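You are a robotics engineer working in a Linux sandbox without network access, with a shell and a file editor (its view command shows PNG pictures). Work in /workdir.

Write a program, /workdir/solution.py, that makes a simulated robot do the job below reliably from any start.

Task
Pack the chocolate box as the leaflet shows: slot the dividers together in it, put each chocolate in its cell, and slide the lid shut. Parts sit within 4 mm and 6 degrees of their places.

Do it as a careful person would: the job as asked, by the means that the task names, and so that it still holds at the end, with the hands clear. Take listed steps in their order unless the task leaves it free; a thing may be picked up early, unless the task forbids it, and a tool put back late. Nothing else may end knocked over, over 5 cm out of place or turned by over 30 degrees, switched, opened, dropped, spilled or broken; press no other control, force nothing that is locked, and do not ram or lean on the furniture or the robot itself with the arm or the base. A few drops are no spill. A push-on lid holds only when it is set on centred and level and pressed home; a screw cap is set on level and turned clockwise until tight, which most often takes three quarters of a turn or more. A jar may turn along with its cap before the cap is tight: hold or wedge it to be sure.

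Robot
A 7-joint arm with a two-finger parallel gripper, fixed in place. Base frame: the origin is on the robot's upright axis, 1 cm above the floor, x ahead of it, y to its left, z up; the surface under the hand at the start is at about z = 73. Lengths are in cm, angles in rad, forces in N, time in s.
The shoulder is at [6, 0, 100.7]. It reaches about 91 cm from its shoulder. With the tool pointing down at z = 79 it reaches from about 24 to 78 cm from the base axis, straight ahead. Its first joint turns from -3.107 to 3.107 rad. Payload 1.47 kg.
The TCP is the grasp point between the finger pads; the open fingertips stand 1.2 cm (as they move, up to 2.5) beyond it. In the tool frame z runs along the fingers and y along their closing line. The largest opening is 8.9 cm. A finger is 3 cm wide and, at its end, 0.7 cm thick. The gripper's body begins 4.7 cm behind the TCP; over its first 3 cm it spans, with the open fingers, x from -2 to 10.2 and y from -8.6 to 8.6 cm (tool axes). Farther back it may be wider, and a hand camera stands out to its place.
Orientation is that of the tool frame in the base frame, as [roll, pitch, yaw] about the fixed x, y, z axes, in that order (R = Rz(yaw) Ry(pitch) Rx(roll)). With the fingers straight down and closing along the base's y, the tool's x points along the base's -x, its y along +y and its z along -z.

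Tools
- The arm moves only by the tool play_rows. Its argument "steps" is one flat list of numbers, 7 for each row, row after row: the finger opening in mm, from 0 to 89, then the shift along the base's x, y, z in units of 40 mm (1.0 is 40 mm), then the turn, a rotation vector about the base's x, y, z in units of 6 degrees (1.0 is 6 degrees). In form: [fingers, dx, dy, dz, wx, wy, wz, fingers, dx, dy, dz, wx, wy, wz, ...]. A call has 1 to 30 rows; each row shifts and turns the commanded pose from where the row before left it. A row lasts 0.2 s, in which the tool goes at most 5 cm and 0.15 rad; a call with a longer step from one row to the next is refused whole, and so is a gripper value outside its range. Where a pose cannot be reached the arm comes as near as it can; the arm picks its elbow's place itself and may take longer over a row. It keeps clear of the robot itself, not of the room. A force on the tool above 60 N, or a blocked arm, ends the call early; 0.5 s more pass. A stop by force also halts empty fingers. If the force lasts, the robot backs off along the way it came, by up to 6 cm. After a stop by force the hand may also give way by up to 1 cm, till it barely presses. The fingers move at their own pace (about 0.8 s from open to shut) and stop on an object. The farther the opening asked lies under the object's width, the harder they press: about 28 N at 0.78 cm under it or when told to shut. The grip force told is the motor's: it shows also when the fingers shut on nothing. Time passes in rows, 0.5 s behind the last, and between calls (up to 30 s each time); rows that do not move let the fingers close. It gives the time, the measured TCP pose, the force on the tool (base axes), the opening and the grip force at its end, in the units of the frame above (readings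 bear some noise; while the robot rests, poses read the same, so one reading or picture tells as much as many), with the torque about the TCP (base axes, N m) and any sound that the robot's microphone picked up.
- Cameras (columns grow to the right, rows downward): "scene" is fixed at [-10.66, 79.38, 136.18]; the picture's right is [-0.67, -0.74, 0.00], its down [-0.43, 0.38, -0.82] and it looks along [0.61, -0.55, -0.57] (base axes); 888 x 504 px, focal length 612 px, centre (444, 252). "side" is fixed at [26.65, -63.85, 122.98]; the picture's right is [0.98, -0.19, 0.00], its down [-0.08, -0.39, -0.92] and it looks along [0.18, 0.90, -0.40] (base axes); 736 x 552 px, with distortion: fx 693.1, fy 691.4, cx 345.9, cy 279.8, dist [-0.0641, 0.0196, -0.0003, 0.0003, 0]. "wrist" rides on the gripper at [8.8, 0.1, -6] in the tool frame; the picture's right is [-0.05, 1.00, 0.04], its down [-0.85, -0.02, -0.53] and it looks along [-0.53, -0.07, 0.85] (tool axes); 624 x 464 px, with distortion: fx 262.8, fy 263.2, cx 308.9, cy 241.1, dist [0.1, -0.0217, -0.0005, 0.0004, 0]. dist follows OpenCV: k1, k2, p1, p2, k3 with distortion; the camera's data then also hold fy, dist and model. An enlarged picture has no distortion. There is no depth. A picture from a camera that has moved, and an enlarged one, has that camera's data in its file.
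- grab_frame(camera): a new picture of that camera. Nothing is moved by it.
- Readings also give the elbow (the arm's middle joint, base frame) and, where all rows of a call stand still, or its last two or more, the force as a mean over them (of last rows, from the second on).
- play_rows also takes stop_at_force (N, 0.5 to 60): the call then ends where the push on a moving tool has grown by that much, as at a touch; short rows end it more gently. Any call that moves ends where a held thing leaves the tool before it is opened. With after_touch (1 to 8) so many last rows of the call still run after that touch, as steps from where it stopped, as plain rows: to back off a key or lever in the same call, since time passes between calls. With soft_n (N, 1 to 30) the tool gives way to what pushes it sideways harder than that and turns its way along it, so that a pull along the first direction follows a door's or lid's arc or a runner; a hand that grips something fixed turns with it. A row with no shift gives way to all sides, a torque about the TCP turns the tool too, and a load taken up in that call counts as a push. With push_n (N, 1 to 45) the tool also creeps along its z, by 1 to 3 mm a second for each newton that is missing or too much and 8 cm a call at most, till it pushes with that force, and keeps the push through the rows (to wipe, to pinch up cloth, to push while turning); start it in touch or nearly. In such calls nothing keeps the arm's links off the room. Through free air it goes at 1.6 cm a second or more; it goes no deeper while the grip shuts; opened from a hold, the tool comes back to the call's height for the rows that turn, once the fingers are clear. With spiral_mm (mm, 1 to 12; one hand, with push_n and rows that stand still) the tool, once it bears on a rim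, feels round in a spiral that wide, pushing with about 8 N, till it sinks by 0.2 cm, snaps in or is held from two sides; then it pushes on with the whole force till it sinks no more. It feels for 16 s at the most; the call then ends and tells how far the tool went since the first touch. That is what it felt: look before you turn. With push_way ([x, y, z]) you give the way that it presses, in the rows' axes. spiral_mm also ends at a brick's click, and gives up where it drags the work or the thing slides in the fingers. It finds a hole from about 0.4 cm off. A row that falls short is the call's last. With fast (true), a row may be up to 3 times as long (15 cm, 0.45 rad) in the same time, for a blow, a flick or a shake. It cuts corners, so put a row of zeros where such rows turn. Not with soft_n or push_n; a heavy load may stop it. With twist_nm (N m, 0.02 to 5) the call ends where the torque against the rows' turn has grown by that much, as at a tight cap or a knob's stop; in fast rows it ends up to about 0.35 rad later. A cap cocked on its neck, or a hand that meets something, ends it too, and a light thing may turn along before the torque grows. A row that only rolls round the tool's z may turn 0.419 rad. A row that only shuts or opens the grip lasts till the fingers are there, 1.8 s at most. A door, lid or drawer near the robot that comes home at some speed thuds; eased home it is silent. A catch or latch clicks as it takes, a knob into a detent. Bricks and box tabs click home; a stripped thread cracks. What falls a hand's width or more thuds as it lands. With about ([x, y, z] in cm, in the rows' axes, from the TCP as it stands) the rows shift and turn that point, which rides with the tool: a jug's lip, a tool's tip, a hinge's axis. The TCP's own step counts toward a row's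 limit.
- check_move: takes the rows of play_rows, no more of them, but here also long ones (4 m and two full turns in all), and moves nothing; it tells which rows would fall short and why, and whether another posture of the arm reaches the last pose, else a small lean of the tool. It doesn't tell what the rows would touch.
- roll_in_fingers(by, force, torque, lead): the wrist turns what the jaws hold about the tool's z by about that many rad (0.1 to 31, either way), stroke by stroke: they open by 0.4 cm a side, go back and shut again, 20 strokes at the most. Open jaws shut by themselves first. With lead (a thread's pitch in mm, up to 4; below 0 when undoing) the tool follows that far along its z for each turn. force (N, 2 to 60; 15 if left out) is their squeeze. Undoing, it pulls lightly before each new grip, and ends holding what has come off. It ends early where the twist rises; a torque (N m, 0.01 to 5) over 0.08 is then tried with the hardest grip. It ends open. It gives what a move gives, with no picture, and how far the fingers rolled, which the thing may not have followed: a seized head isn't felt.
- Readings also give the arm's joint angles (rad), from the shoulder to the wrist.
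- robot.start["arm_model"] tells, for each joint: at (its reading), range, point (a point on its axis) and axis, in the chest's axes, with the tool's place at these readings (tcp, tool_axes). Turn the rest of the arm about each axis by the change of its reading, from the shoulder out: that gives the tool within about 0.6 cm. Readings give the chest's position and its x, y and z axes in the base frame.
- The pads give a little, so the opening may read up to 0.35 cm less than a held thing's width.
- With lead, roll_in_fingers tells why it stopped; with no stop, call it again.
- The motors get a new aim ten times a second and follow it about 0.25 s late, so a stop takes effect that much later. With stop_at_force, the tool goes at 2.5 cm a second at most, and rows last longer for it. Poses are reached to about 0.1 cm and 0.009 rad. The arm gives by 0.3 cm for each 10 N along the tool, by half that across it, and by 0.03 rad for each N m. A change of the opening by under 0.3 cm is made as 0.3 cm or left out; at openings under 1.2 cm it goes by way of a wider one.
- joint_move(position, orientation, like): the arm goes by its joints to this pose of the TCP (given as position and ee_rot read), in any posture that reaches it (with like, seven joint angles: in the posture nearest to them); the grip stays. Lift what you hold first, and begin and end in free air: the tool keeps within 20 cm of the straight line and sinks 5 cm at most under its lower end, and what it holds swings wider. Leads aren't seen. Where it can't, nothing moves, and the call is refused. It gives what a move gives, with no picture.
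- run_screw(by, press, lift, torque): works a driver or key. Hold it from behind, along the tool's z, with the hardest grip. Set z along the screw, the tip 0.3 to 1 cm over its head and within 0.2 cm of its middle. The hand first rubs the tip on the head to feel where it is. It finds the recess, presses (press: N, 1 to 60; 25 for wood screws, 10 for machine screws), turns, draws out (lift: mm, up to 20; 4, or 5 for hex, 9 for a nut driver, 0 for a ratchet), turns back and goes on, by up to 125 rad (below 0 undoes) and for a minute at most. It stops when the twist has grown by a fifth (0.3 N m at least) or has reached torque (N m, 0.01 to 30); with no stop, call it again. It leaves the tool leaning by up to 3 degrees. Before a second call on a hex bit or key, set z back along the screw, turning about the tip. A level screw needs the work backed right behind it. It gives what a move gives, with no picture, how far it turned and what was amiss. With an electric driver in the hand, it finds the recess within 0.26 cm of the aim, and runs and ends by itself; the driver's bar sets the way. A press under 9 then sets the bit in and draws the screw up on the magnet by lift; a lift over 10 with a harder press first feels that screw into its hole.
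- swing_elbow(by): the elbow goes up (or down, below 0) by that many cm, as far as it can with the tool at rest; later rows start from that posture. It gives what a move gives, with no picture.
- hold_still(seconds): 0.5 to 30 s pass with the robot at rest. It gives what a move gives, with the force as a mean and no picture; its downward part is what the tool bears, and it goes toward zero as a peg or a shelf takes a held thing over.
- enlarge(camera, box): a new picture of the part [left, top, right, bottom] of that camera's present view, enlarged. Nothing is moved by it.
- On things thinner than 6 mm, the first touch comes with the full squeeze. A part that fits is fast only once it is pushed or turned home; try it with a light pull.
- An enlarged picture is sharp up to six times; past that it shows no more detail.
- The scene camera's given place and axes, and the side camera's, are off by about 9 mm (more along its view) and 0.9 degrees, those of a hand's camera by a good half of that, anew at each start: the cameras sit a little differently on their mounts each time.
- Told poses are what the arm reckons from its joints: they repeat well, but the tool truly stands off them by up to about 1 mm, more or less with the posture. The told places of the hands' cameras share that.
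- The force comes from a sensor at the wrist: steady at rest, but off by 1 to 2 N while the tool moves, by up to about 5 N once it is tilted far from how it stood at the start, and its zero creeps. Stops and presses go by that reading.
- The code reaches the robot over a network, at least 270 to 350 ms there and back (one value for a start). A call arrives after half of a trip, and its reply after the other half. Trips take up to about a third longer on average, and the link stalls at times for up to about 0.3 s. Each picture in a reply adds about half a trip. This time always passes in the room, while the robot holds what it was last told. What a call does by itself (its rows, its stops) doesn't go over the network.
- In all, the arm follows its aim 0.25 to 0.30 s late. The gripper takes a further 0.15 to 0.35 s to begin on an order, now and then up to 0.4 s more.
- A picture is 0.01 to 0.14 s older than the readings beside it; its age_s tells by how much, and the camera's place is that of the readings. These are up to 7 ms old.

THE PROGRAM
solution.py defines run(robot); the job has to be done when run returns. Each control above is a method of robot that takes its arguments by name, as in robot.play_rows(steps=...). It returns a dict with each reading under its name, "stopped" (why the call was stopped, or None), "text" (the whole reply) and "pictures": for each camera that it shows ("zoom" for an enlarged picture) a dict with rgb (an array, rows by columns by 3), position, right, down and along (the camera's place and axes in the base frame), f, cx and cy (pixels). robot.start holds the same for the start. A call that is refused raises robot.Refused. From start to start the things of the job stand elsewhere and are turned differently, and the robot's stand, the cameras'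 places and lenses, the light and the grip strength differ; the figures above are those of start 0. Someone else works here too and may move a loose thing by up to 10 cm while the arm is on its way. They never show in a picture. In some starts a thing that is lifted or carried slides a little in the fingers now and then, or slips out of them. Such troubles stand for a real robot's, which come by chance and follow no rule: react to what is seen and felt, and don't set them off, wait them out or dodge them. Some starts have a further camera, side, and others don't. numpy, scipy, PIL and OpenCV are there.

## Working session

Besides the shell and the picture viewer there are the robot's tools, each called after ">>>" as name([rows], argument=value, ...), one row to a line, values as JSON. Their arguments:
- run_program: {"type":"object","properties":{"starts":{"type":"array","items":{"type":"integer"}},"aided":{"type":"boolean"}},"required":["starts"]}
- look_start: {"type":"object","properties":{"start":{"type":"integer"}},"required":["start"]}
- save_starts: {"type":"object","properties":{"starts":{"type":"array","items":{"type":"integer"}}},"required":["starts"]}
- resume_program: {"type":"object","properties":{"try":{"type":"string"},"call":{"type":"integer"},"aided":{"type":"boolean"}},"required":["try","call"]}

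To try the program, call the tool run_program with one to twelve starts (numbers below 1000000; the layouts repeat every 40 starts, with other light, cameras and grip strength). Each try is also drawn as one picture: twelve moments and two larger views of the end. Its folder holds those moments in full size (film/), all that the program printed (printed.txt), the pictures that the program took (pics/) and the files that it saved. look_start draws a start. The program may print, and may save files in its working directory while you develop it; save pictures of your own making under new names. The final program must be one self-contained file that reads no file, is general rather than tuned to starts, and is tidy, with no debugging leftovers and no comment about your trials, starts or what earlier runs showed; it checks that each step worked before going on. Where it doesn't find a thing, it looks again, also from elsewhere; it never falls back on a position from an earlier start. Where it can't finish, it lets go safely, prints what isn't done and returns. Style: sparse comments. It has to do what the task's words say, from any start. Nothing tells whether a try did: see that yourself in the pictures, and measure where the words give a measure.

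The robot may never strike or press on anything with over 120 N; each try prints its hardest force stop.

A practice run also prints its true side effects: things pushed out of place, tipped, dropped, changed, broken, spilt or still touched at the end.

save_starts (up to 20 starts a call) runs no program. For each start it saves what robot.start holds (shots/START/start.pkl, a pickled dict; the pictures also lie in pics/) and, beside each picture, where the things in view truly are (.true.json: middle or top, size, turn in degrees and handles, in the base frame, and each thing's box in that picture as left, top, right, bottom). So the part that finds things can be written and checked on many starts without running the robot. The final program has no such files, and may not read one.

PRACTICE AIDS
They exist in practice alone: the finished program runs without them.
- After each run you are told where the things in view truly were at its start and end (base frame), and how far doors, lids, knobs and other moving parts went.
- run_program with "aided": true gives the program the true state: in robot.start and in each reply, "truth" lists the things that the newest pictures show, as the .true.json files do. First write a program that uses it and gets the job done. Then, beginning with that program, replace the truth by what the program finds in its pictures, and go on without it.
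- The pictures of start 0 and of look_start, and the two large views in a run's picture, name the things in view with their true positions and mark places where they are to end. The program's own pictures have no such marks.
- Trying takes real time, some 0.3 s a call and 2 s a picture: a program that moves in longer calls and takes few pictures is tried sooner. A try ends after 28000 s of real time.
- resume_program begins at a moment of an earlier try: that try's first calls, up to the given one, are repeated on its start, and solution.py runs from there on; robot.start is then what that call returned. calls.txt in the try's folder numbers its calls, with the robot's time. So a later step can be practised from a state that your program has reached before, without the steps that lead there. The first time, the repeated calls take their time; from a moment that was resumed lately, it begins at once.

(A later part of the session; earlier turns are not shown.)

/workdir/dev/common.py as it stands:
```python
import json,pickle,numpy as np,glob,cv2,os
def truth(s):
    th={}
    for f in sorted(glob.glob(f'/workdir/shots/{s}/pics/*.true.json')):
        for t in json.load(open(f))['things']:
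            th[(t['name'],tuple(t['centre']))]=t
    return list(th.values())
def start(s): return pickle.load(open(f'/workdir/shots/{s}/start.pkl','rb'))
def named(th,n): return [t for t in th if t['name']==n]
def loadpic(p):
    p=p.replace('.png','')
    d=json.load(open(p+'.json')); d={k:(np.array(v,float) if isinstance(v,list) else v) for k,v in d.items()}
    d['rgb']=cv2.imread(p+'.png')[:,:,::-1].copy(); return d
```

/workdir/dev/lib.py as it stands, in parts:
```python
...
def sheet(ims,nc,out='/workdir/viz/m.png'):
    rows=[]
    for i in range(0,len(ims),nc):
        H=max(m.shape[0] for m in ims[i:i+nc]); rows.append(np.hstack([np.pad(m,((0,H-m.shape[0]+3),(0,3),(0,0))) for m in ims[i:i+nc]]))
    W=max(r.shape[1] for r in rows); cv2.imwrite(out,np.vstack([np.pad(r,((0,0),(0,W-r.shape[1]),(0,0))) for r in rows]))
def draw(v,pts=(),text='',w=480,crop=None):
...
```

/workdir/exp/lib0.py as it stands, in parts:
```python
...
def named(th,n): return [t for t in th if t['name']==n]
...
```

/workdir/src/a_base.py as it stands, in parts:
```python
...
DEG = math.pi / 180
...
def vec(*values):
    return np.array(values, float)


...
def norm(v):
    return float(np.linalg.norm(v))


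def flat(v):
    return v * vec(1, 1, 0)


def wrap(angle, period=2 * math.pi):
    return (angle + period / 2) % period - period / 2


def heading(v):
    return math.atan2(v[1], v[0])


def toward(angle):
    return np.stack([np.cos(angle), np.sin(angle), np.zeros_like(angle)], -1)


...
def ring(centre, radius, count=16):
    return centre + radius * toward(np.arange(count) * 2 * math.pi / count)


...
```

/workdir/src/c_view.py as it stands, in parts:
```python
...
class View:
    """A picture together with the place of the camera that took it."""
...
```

```bash
cd /workdir && cat src/e_leaflet.py src/f_box.py src/g_dividers.py src/h_sweets.py
```

```text
# ---------------------------------------------------------------- the leaflet
# Its frame lies in the middle of the chart, the picture of the packed box from above.

SHEET = Pose((0, 0, 0), turn(X * 60 * DEG))
SHEET_SPAN = np.array([(-37.8, -6.6, 0), (6.2, 25.4, 0)])
CHART_HEIGHT, CHART_SCALE = 5.7, 0.49
CHART = Outline.of(mirrored([(vec(-4.8, 2.62, 0), vec(4.8, 2.62, 0), -Y)], Y)
                   + mirrored([(vec(4.8, -2.62, 0), vec(4.8, 2.62, 0), -X)], X), 0.5, "ink")


def chart_guesses(view, table, shoulder):
    """Poses and sizes at which the view shows a dark oblong on white paper, the likeliest first."""
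    dark = np.vstack([lattice((-4.3, -2.2, 0, 2.2, 4.3), (-2.1, 0, 2.1)), lattice((-12, -9), (-0.8,))])
    paper = np.vstack([lattice((-4, -2, 0, 2, 4), (-3.4, 3.4)), lattice((5.6,), (-2, 0, 2)),
                       lattice((-13, -10, -7), (-4, 6.5))])
    spots = Plan(shoulder, 115, 0.6).ground.reshape(-1, 3) + (table + CHART_HEIGHT) * Z
    spots = spots[view.shows(spots)]
    column, row = view.project(spots).astype(int).T
    light = -cv2.blur(view.ink, (5, 5))
    contrast = light - ndimage.grey_closing(light, int(view.size[0] / 14))
    spots = spots[np.argsort(contrast[row, column])[:12000]]
    facing = heading(view.on_level([view.centre], table)[0] - shoulder) - math.pi / 2
    guesses = []
    for yaw, size in itertools.product(facing + np.arange(-70, 71, 10) * DEG, (0.78, 0.9, 1.02)):
        sheet = level((0, 0, 0), yaw) @ SHEET
        inside, outside = (-view.sample(view.ink, spots[:, None] + sheet(size * p)) for p in (dark, paper))
        score = np.nan_to_num((outside.mean(1) - outside.std(1) - inside.mean(1) - inside.std(1))
                              / (outside.mean(1) + 40))
        guesses += [(score[i], sheet.moved(spots[i]), size) for i in np.argsort(-score)[:20]]
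    chosen = []
    for score, pose, size in sorted(guesses, key=lambda guess: -guess[0]):
        if score > 0.15 and all(norm(pose.p - other.p) > 6 for other, _ in chosen):
            chosen.append((pose, size))
    return chosen[:3]


def read_chart(view, guess, size):
    """The chart's pose, its size and the kind that it shows in each cell, or None."""
    def placed(x):
        return Pose(guess.p + (x[0], x[1], 0), turn(Z * x[2]) @ guess.R @ turn(X * x[3])), size + x[4]

    def scene(x):
        return [(view, CHART.at(*placed(x)))]

    best = adjust(scene, (2, 2, 0.2, 0.02, 0.1), (1, 0.8, 0.6, 0.4, 0.2, 0.1))
    pose, size = placed(best)
    paper = np.median(view.sample(view.colour, pose(size * lattice(range(-4, 5), (-3.5, 3.5)))), 0)
    discs = np.array([ring(CHART_SCALE * flat(cell), 0.38) for cell in CELLS])
    colours = view.sample(view.colour, pose(size * discs)) / (paper + 1)
    if support([(view, CHART.at(pose, size))], 0.1) < 0.65 or not np.isfinite(colours).all():
        return None
    r, g, b = np.median(colours, 1).T
    traits = {"dark": b - 2 * r, "gold": g - b, "white": b, "red": r - g}
    kinds = [None] * len(CELLS)
    for kind, trait in traits.items():
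        first, second, third = np.argsort(-trait)[:3]
        if trait[second] - trait[third] > 0.06:
            kinds[first] = kinds[second] = kind
    return (pose, size, kinds) if all(kinds) else None


# ---------------------------------------------------------------- finding the box and the lid

def box_in(views, table, centre, radius, scale, heave=0.0):
    """The best fit of the box within the radius, and its support."""
    plan, fits = Plan(centre, radius + 12, 0.3), [(Pose(centre), 0)]
    for guess in plan.search(views, BOX_RIM, scale, [table], np.arange(0, 180, 3) * DEG, 4):
        fits += [fit(BOX_RIM, scale, pose, views, (1, 1, heave, 0, 0, 0.1)) for pose in (guess, guess.reversed())]
    return max(fits, key=lambda found: found[1])


def calibrate(views, box, scale):
    """The correction to the wrist camera's place under which all views agree on the box."""
    def state(x):
        return Pose().nudged(x[:6]), box.nudged(x[6:12]), scale + x[12]

    def scene(x):
        correction, pose, size = state(x)
        rim = BOX_RIM.at(pose, size)
        return [(view.placed(view.pose @ correction), rim) for view in views]

    best = adjust(scene, (0.5, 0.5, 0.5, 0.01, 0.01, 0.01, 1, 1, 1.5, 0.002, 0.002, 0.05, 0.04),
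                  (1.2, 1, 0.8, 0.6, 0.4, 0.3, 0.2, 0.15, 0.1))
    return *state(best), support(scene(best))


def lid_in(views, centre, radius, scale):
    """The best fit of a lid that lies round the centre, at about its height, and its support."""
    plan, fits = Plan(centre, radius + 12, 0.3), [(Pose(centre), 0)]
    for view in views:
        for guess in plan.search([view], LID_FRAME, scale, [centre[2]], np.arange(0, 180, 3) * DEG, 4):
            for pose in (guess, guess.reversed()):
                pose, score = fit(LID_FRAME, scale, pose, views, (1, 1, 1, 0.15, 0.1, 0.1),
                                  (1.2, 1, 0.8, 0.6, 0.4, 0.25, 0.15, 0.1))
                fits.append((pose, score * has_handle(views, pose, scale)))
    return max(fits, key=lambda found: found[1])


def has_handle(views, lid, scale):
    """Near 1 where the dark handle shows on the lighter frame at the expected end."""
    def red(points):
        values = np.concatenate([view.sample(view.colour, lid(scale * points))[:, 0] for view in views])
        return np.median(values[np.isfinite(values)]) if np.isfinite(values).any() else math.nan

    contrast = 1 - red(HANDLE + lattice((-0.3, 0.3), range(-2, 3))) / (red(lattice(range(3, 9), (-4.45, 4.45))) + 1)
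    return float(np.clip(np.nan_to_num(contrast) / 0.12, 0, 1))


# ---------------------------------------------------------------- finding dividers
# A divider's frame lies in the middle of its top edge, with x along it and z up.

def divider_top(length, sides=True, ends=True):
    if length == LONG:
        stops = sorted([-LONG / 2, LONG / 2] + [x + side for x in SLOTS for side in (-0.28, 0.28)])
    else:
        stops = [0.08 - SHORT / 2, SHORT / 2 - 0.08]
    edges, half = [], DIVIDER_THICK / 2
    for start, end in zip(stops[::2], stops[1::2]):
        if sides:
            edges += [(vec(start + 0.1, half, 0), vec(end - 0.1, half, 0), -Y)]
        if ends:
            edges += [(vec(x, 0, 0), vec(x, 0.1, 0), way) for x, way in ((start, X), (end, -X))]
    return Outline.of(mirrored(edges, Y), 0.4)


def fit_divider(views, length, scale, pose, heave=0.3, entire=True):
    """A standing divider's pose and support; `heave` is how far its height may be off."""
    slack = 0.2, 0.2, heave, 0, heave / 6, 0.03
    pose, _ = fit(divider_top(length, ends=False), scale, pose, views, slack, (0.25, 0.2, 0.15))
    pose, ends = fit(divider_top(length, sides=False), scale, pose, views, (1, 0, 0, 0, 0, 0), (0.8, 0.5, 0.3))
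    pose, whole = fit(divider_top(length), scale, pose, views, slack, (0.2, 0.15, 0.1))
    seen = np.any([view.shows(divider_top(length).at(pose, scale).points) for view in views], 0).mean()
    return pose, seen ** (3 * entire) * whole * (0.5 + 0.5 * ends) * min(1.0, 1.5 * shine(views, pose, length * scale))


def shine(views, pose, length):
    """How bright a divider's top edge is, against the brightest wood close by."""
    along = np.linspace(-0.47, 0.47, 24) * length
    shares = []
    for view in views:
        wood = view.sample(view.wood, pose(lattice(along, np.linspace(-1.5, 1.5, 21)))).reshape(24, 21)
        wood = wood[np.isfinite(wood[:, 10])]
        if len(wood) > 5:
            low, high = np.nanpercentile(wood, (10, 96))
            shares.append((np.percentile(wood[:, 10], 25) - low) / (high - low + 20))
    return min(shares, default=0.0)


def dividers_in(views, centre, radius, table, scale, lengths):
    """Pairs of length and pose of the dividers that stand within the radius."""
    plan, found = Plan(centre, radius, 0.12), []
    heights = table + scale * (DIVIDER_HIGH + vec(0, 0.6, 1.5))

    def taken(pose):
        return any((abs(other.inv()(pose.p)) < (size * scale / 2 + 2, 0.3, 9)).all() for size, other in found)

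    for length in sorted(set(lengths), reverse=True):
        yaws = np.arange(0, 180, 27 / length) * DEG
        fits = []
        for guess in plan.search(views, divider_top(length), scale, heights, yaws, 60, 0.3):
            if not taken(guess) and len(fits) < 6 * lengths.count(length) + 4:
                fits.append(fit_divider(views, length, scale, guess))
        for pose, score in sorted(fits, key=lambda pair: -pair[1]):
            wanted = sum(size == length for size, _ in found) < lengths.count(length)
            if DEBUG and not taken(pose): print('%.2f'%score,end='* ' if wanted and score>.5 else ' ')
            if wanted and score > 0.45 and not taken(pose):
                found.append((length, pose))
    return found


def clutter(views, centre, table, known):
    """Places with many wooden edges, apart from the known ones, the busiest first."""
    plan, busy = Plan(centre, 65, 0.25), 0
    for view in views:
        r, g, _ = np.moveaxis(view.colour, 2, 0)
        warmth = (r - g) / (r + g + 20)
        edges = np.hypot(*np.gradient(view.wood))
        layer = np.float32((warmth > np.median(warmth) + 0.05) * edges / (edges + 10))
        busy = np.maximum(busy, cv2.GaussianBlur(np.nan_to_num(plan.picture(view, layer, table + 2)), (0, 0), 12))
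    for point, radius in known:
        busy[np.linalg.norm(plan.ground - flat(point), axis=2) < radius] = 0
    return [plan.ground[at] + (table + 3) * Z for at in plan.peaks(busy, 4, 12)]


# ---------------------------------------------------------------- finding chocolates
# A chocolate's frame lies in the middle of its foot. Profiles list radius and height.

PLATTER = 0.6
CUP = [(1.2, 0), (1.46, 1.1)]
PROFILES = {"dark": [(1.4, 1.55), (1.25, 2.0), (0.9, 2.35), (0.4, 2.56)],
            "gold": [(1.4, 1.75), (0.1, 2.9)],
            "white": [(1.4, 1.8), (1.25, 2.05)],
            "red": [(1.4, 1.85), (1.05, 2.3)]}


def silhouette(kind, scale, pose, view):
    radii, heights = scale * np.array(CUP + PROFILES[kind]).T
    sight = unit(pose(1.3 * Z) - view.pose.p)
    across = unit(np.cross(sight, view.pose.y))
    outward = ring(0, 1, 28)[:, :2] @ (across, np.cross(sight, across))
    rise = outward @ pose.z
    sideways = outward - rise[:, None] * pose.z
    widest = (np.linalg.norm(sideways, axis=1)[:, None] * radii + rise[:, None] * heights).argmax(1)
    points = pose.p + radii[widest, None] * unit(sideways) + heights[widest, None] * pose.z
    return Outline(points, 0.25 * np.cross(outward, sight), -outward, "colour")


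def kind_at(views, pose, scale):
    """The kind of chocolate whose colour the views show at this place, if any."""
    spots = np.vstack([pose(scale * ring(1.85 * Z, radius)) for radius in (0.6, 0.85, 1.1, 1.2)])
    colours = np.vstack([view.sample(view.colour, spots) for view in views])
    r, g, b = colours = colours[np.isfinite(colours).all(1)].T
    if len(r) < 25:
        return None
    bright = colours.max(0)
    vivid, yellowness = 1 - (colours.min(0) + 5) / (bright + 5), (g - b) / np.maximum(r - b, 1)
    shares = {"red": np.mean((vivid > 0.55) & (yellowness < 0.32) & (r > 55)) / 0.2,
              "gold": np.mean((vivid > 0.5) & (yellowness > 0.42) & (r > 0.85 * g) & (g > 45)) / 0.35,
              "white": np.mean((vivid < 0.3) & (g > 135) & (r > 0.85 * g)) / 0.6,
              "dark": np.mean((vivid < 0.7) & (bright < 125) & (r > 0.95 * b)) / 0.7}
    if DEBUG > 1: print(vec(*shares.values()))
    kind = max(shares, key=shares.get)
    return kind if shares[kind] > 1 else None


def edge_strength(view, outline, shifts):
    """For each shift of the outline, how much of it lies on a change of colour."""
    step = max(0.07, 1 / view.density(outline.points[0])) * outline.inward
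    inner, outer = (view.sample(view.colour, outline.points + side * step + shifts[:, None]) for side in (1, -1))
    change = np.nan_to_num(np.linalg.norm(inner - outer, axis=2))
    return (change / (change + 15)).mean(1)


def fit_chocolate(views, kind, scale, pose, heave=0.0, reach=0.7):
    """A chocolate's pose near the given one, and its support."""
    def scene(x):
        return [(view, silhouette(kind, scale, pose.moved(x), view)) for view in views]

    steps = np.linspace(-reach, reach, 17)
    shifts = lattice(steps, steps, np.arange(-heave, heave + 0.01, 0.2))
    pose = pose.moved(shifts[sum(edge_strength(*pair, shifts) for pair in scene(0)).argmax()])
    best = adjust(scene, (0.2, 0.2, heave / 2), (0.2, 0.15))
    return pose.moved(best), support(scene(best), 0.1, 0.2)


def chocolates_in(views, centre, radius, scale, heave=0.0):
    """Pairs of kind and pose of the chocolates that stand round the centre, at about its height."""
    plan, grain = Plan(centre, radius + 2, 0.16), 0
    for view in views:
        colour = cv2.GaussianBlur(plan.picture(view, view.colour, centre[2] + 1.3 * scale), (0, 0), 1.0)
        dy, dx = np.gradient(colour, axis=(0, 1))
        xx, xy, yy = (dx * dx).sum(2), (dx * dy).sum(2), (dy * dy).sum(2)
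        grain = grain + np.nan_to_num(np.dstack([xx - yy, 2 * xy]) / (xx + yy + 25)[..., None])
    angles = np.arange(60) * 6 * DEG
    circle = Outline(1.45 * scale * toward(angles), None, toward(2 * angles))
    found = []
    for at in plan.peaks(plan.match(np.float32(grain), circle), 24, 1.5):
        pose = Pose(plan.ground[at] + centre[2] * Z)
        kind = kind_at(views, pose, scale)
        if kind and norm(pose.p - centre) < 1.5 * radius:
            pose, score = fit_chocolate(views, kind, scale, pose, heave)
            if DEBUG>1: print(kind,'%.2f'%score,end=' | ')
            whole = all(view.shows(ring(pose(Z), 1.5)).all() for view in views)
            new = all(norm(pose.p - other.p) > 2 for _, other in found)
            if score > 0.7 and whole and new and kind_at(views, pose, scale) == kind:
                found.append((kind, pose))
    return found
```

```bash
cd /workdir && cat exp/spy.py dev/lib.py dev/sub.py dev/t_calls.py; ls runs | tail -30
```

```text
import pickle, traceback, sys
real_run = run
LOOKS, BENCH = [], []
class Spy:
    def __init__(s, robot): s.r = robot; s.start = robot.start; s.Refused = robot.Refused
    def __getattr__(s, name):
        def call(**k):
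            r = getattr(s.r, name)(**k)
            CALLS.append(dict({a: b for a, b in r.items() if a != 'pictures'}, name=name, args=k))
            return r
        return call
def _init(self, robot, old=Bench.__init__):
    old(self, robot); BENCH.append(self)
Bench.__init__ = _init
def _look(self, points=None, name='wrist', old=Eyes.look):
    v = old(self, points, name); b = BENCH[0]; f = sys._getframe(1); tags = []; step = ''
    while f:
        tags.append(f.f_code.co_qualname)
        if isinstance(f.f_locals.get('self'), Step): step = f.f_locals['self'].name
        f = f.f_back
    pr = lambda p: p and (p.p, p.R)
    LOOKS.append(dict(call=len(CALLS), cam=name, tags=tags[:7], step=step, pose=pr(v.pose), hidden=cv2.imencode('.png', v.hidden)[1], box=pr(b.box), scale=b.scale,
                      tool=pr(b.arm.pose), table=b.arm.table, kinds=b.kinds, fix={k: pr(p) for k, p in self.correction.items()}, leaflet=b.arm.leaflet and (pr(b.arm.leaflet[0]), b.arm.leaflet[1])))
    return v
Eyes.look = _look
def run(robot):
    try: real_run(Spy(robot))
    except Exception: print(traceback.format_exc()[-900:])
    open('notes.txt', 'w').write('\n'.join(NOTES) + '\n'); pickle.dump(CALLS, open('calls.pkl', 'wb')); pickle.dump(LOOKS, open('looks.pkl', 'wb'))
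import sys,glob,time
for f in sorted(glob.glob('/workdir/src/[a-y]_*.py')): exec(compile(open(f).read(),f,'exec'))
from common import *
def sheet(ims,nc,out='/workdir/viz/m.png'):
    rows=[]
    for i in range(0,len(ims),nc):
        H=max(m.shape[0] for m in ims[i:i+nc]); rows.append(np.hstack([np.pad(m,((0,H-m.shape[0]+3),(0,3),(0,0))) for m in ims[i:i+nc]]))
    W=max(r.shape[1] for r in rows); cv2.imwrite(out,np.vstack([np.pad(r,((0,0),(0,W-r.shape[1]),(0,0))) for r in rows]))
def draw(v,pts=(),text='',w=480,crop=None):
    im=v.rgb[:,:,::-1].copy(); o=vec(0,0)
    if crop is not None:
        u=v.project(np.array(crop)); a=np.clip(u.min(0),0,v.size-9).astype(int); b=np.clip(u.max(0),a+8,v.size).astype(int); im=im[a[1]:b[1],a[0]:b[0]]; o=a
    k=w/max(im.shape[1],im.shape[0]); im=cv2.resize(im,None,fx=k,fy=k,interpolation=cv2.INTER_AREA if k<1 else cv2.INTER_CUBIC)
    for i,P in enumerate(pts):
        for u in (v.project(np.array(P).reshape(-1,3))-o+.5)*k-.5:
            if abs(u).max()<5000: cv2.circle(im,tuple(int(round(c*8)) for c in u),9,[(255,0,0),(0,0,255),(255,0,255),(255,255,0),(0,255,0)][i%5],-1,cv2.LINE_AA,3)
    cv2.putText(im,str(text),(3,14),0,.5,(0,0,255),1,cv2.LINE_AA); return im
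def ortho(v,pose,xr,yr,ppc,text=''):
    xs=np.arange(xr[0],xr[1],1/ppc); ys=np.arange(yr[1],yr[0],-1/ppc)
    im=np.nan_to_num(v.sample(v.rgb.astype(np.float32),pose(xs[None,:,None]*X+ys[:,None,None]*Y)))[:,:,::-1].astype(np.uint8).copy()
    cv2.putText(im,str(text),(3,14),0,.5,(0,0,255),1,cv2.LINE_AA); return im
def logs():
    for f in ['/workdir/runs/010_start1/log.pkl']+sorted(glob.glob('/workdir/runs/011_*/log.pkl'),key=lambda f:int(f.split('start')[1].split('/')[0])):
        s=int(f.split('start')[1].split('/')[0]); yield s,pickle.load(open(f,'rb'))
def views(log,tag,fix=Pose()): return [View(l['pic'],fix) for l in log if l['tag']==tag]
np.set_printoptions(suppress=True,linewidth=170,precision=3,legacy='1.25')
def cal(s):
    c=pickle.load(open('/workdir/dev/cal.pkl','rb'))[s]; return Pose(c[0],c[1]),Pose(c[2],c[3]),c[4]
class L: pass
def looks(pat,tag='',cam=None):
    for d in sorted(sum([glob.glob('/workdir/runs/%s*/looks.pkl'%p if 'start' not in p else '/workdir/runs/%s/looks.pkl'%p) for p in pat.split(',')],[])):
        d=d[:-10]; C=pickle.load(open(d+'/calls.pkl','rb')); K=pickle.load(open(d+'/looks.pkl','rb'))
        P=sorted([p for p in glob.glob(d+'/pics/*.png')],key=lambda p:int(os.path.basename(p).split('_')[0]))[-len(K):]
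        for k,p in zip(K,P):
            if all(any(t in x for x in k['tags']) for t in tag.split('+')) and cam in (None,k['cam']):
                l=L(); l.__dict__.update(k); l.run=d.split('/')[-1]; l.path=p
                l.view=View(loadpic(p)).placed(Pose(*k['pose'])); l.view.hidden=cv2.imdecode(k['hidden'],0)
                l.box=k['box'] and Pose(*k['box']); l.tool=Pose(*k['tool']); l.truth=C[k['call']-1].get('truth',[]); yield l
def sub(p,*pairs):
    p='/workdir/'+p; s=open(p).read()
    for a,b in zip(pairs[::2],pairs[1::2]):
        if isinstance(a,tuple):
            i=s.index(a[0]); j=s.index(a[1],i+1) if a[1] else len(s); s=s[:i]+b+s[j:]
        else:
            assert s.count(a)==1,(s.count(a),a); s=s.replace(a,b)
    open(p,'w').write(s)
from lib import *
C=pickle.load(open('/workdir/runs/%s/calls.pkl'%sys.argv[1],'rb'))
pos=None
for i,c in enumerate(C):
    pos=c.get('position',pos)
    if not int(sys.argv[2])<=i+1<=int(sys.argv[3]): continue
    t=[(x['name'][:9],x['centre'],x['yaw'],x['tilt']) for x in c.get('truth',[]) if any(k in x['name'] for k in sys.argv[4:]) and norm(np.array(x['centre'])-pos)<14] if c['name'] in('enlarge','grab_frame') else ''
    if 'position' in c: print(i+1,c['name'][:5],c.get('time'),c['position'],c.get('opening'),c.get('finger_force'),c.get('force'),c['args'].get('steps',[0])[0].__round__(1),c.get('stopped') or '')
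    else: print(i+1,c['name'][:5],t)
011_start31
011_start36
011_start39
011_start4
011_start5
012_start1
012_start22
013_start1
013_start22
013_start39
013_start5
014_start22
015_start22
015_start39
016_start1
016_start22
016_start39
017_start22
017_start39
017_start45
017_start62
017_start79
018_start0
018_start1
018_start22
018_start3
019_start1
019_start22
019_start3
019_start8
```

View /workdir/start0/pics/000_scene.png

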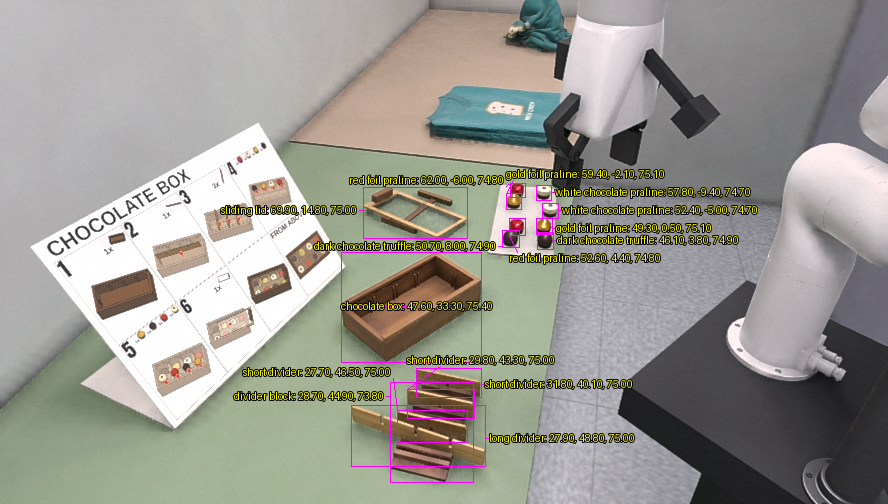

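```bash
cd /workdir && cat dev/common.py; ls runs/019_start22; grep -i -n "lid\|fed" runs/019_start22/notes.txt | head -30; ls shots | tr '\n' ' '
```

```text
import json,pickle,numpy as np,glob,cv2,os
def truth(s):
    th={}
    for f in sorted(glob.glob(f'/workdir/shots/{s}/pics/*.true.json')):
        for t in json.load(open(f))['things']:
            th[(t['name'],tuple(t['centre']))]=t
    return list(th.values())
def start(s): return pickle.load(open(f'/workdir/shots/{s}/start.pkl','rb'))
def named(th,n): return [t for t in th if t['name']==n]
def loadpic(p):
    p=p.replace('.png','')
    d=json.load(open(p+'.json')); d={k:(np.array(v,float) if isinstance(v,list) else v) for k,v in d.items()}
    d['rgb']=cv2.imread(p+'.png')[:,:,::-1].copy(); return d
calls.pkl
calls.txt
film
film.png
looks.pkl
notes.txt
pics
printed.txt
solution.py
94:#288 lid 0.99
95:#288 lid grip 0.000 0 4.97
98:#296 lid in hand 1.00 [0.09 -0.015 -0.06] [-0.000 0.011 -0.004]
99:#298 lid in hand 0.97 [-0.009 0.018 -0.02] [-0.005 -0.012 0.007]
100:#307 fed [0.70 -0.20 -0.10] None
101:#308 fed [0.20 0.30 0.000] None
103:#312 lid at 0.34 1.65
104:#316 lid 0.89
105:#316 lid grip 0.000 0 1.05
108:#324 lid in hand 0.96 [0.09 0.06 -0.81] [0.015 -0.07 -0.004]
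109:#326 lid in hand 0.95 [0.04 -0.10 -0.11] [-0.018 -0.002 0.001]
110:#335 fed [0.50 0.30 -0.10] None
111:#336 fed [0.80 -0.20 -0.60] None
113:#340 lid at 0.24 0.16
114:#344 lid 0.88
115:#344 lid grip 0.000 0 0.88
118:#352 lid in hand 0.42 [0.06 0.39 -0.48] [-0.06 -0.06 -0.05]
121:#359 lid at 0.24 0.17
122:#363 lid 0.88
123:#363 lid grip 0.000 0 0.86
126:#371 lid in hand 0.42 [0.009 0.35 -0.47] [-0.10 -0.06 -0.05]
131:#384 lid at 0.22 1.01
0 1 10 11 12 13 14 15 16 17 18 19 2 20 21 22 23 24 25 26 27 28 29 3 30 31 32 33 34 35 36 37 38 39 4 5 6 7 8 9 
```

```bash
cd /workdir/dev && cat > /tmp/a.py <<'E'
from lib import *
names=set()
for s in range(40):
    th=truth(s); names|={t['name'] for t in th}
    l=named(th,'sliding lid')
    if not l: continue
    l=l[0]; c=np.array(l['centre']); h=c+8.3*toward(l['yaw']*DEG); sh=vec(6,0,0)
    r=norm(flat(h-sh))
    if r>70: print(s,c,'r_c %.0f r_h %.0f rel %.0f'%(norm(flat(c-sh)),r,wrap(l['yaw']*DEG-heading(h-sh))/DEG),l['tilt'])
print(names)
ims=[]
for s in (20,2,7,35):
    st=start(s); c=np.array(named(truth(s),'sliding lid')[0]['centre'])
    for cam in ('scene','side'):
        if cam in st['pictures']:
            v=View(st['pictures'][cam]); ims.append(draw(v,text='%d %s'%(s,cam),w=420,crop=np.vstack([ring(c,15),c+8*Z,c-6*Z])))
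sheet(ims,3)
E
PYTHONPATH=$PYTHONPATH:. python /tmp/a.py
```

```text
0 [69.9 14.8 75. ] r_c 66 r_h 74 rel -2 5
1 [73.5 23.6 75.7] r_c 72 r_h 72 rel 84 0
2 [76.9 33.6 74.9] r_c 78 r_h 81 rel -70 5
3 [64.6 35.3 75. ] r_c 68 r_h 72 rel -62 4
4 [65.  33.2 75.1] r_c 68 r_h 76 rel 4 5
6 [85.  13.  77.3] r_c 80 r_h 81 rel 81 0
7 [70.  41.  74.9] r_c 76 r_h 79 rel -66 5
10 [69.5 35.8 75.4] r_c 73 r_h 74 rel -76 0
19 [60.6 42.2 76.6] r_c 69 r_h 73 rel -61 0
20 [81.2 36.4 76.7] r_c 84 r_h 91 rel -24 0
21 [60.9 34.4 76.4] r_c 65 r_h 72 rel -23 0
23 [61.6 49.6 76.2] r_c 75 r_h 75 rel -86 0
24 [62.9 37.7 75.6] r_c 68 r_h 70 rel -74 0
25 [67.7 36.4 75.7] r_c 72 r_h 72 rel -87 13
26 [62.1 52.9 76.8] r_c 77 r_h 76 rel -92 5
30 [64.4 31.8 75.7] r_c 66 r_h 75 rel -2 0
35 [79.3  3.9 75.7] r_c 73 r_h 79 rel 41 6
{'short divider', 'red foil praline', 'chocolate box', 'chocolate platter', 'long divider', 'divider block', 'dark chocolate truffle', 'gold foil praline', 'chocolate box leaflet', 'white chocolate praline', 'lid rest', 'sliding lid'}
```

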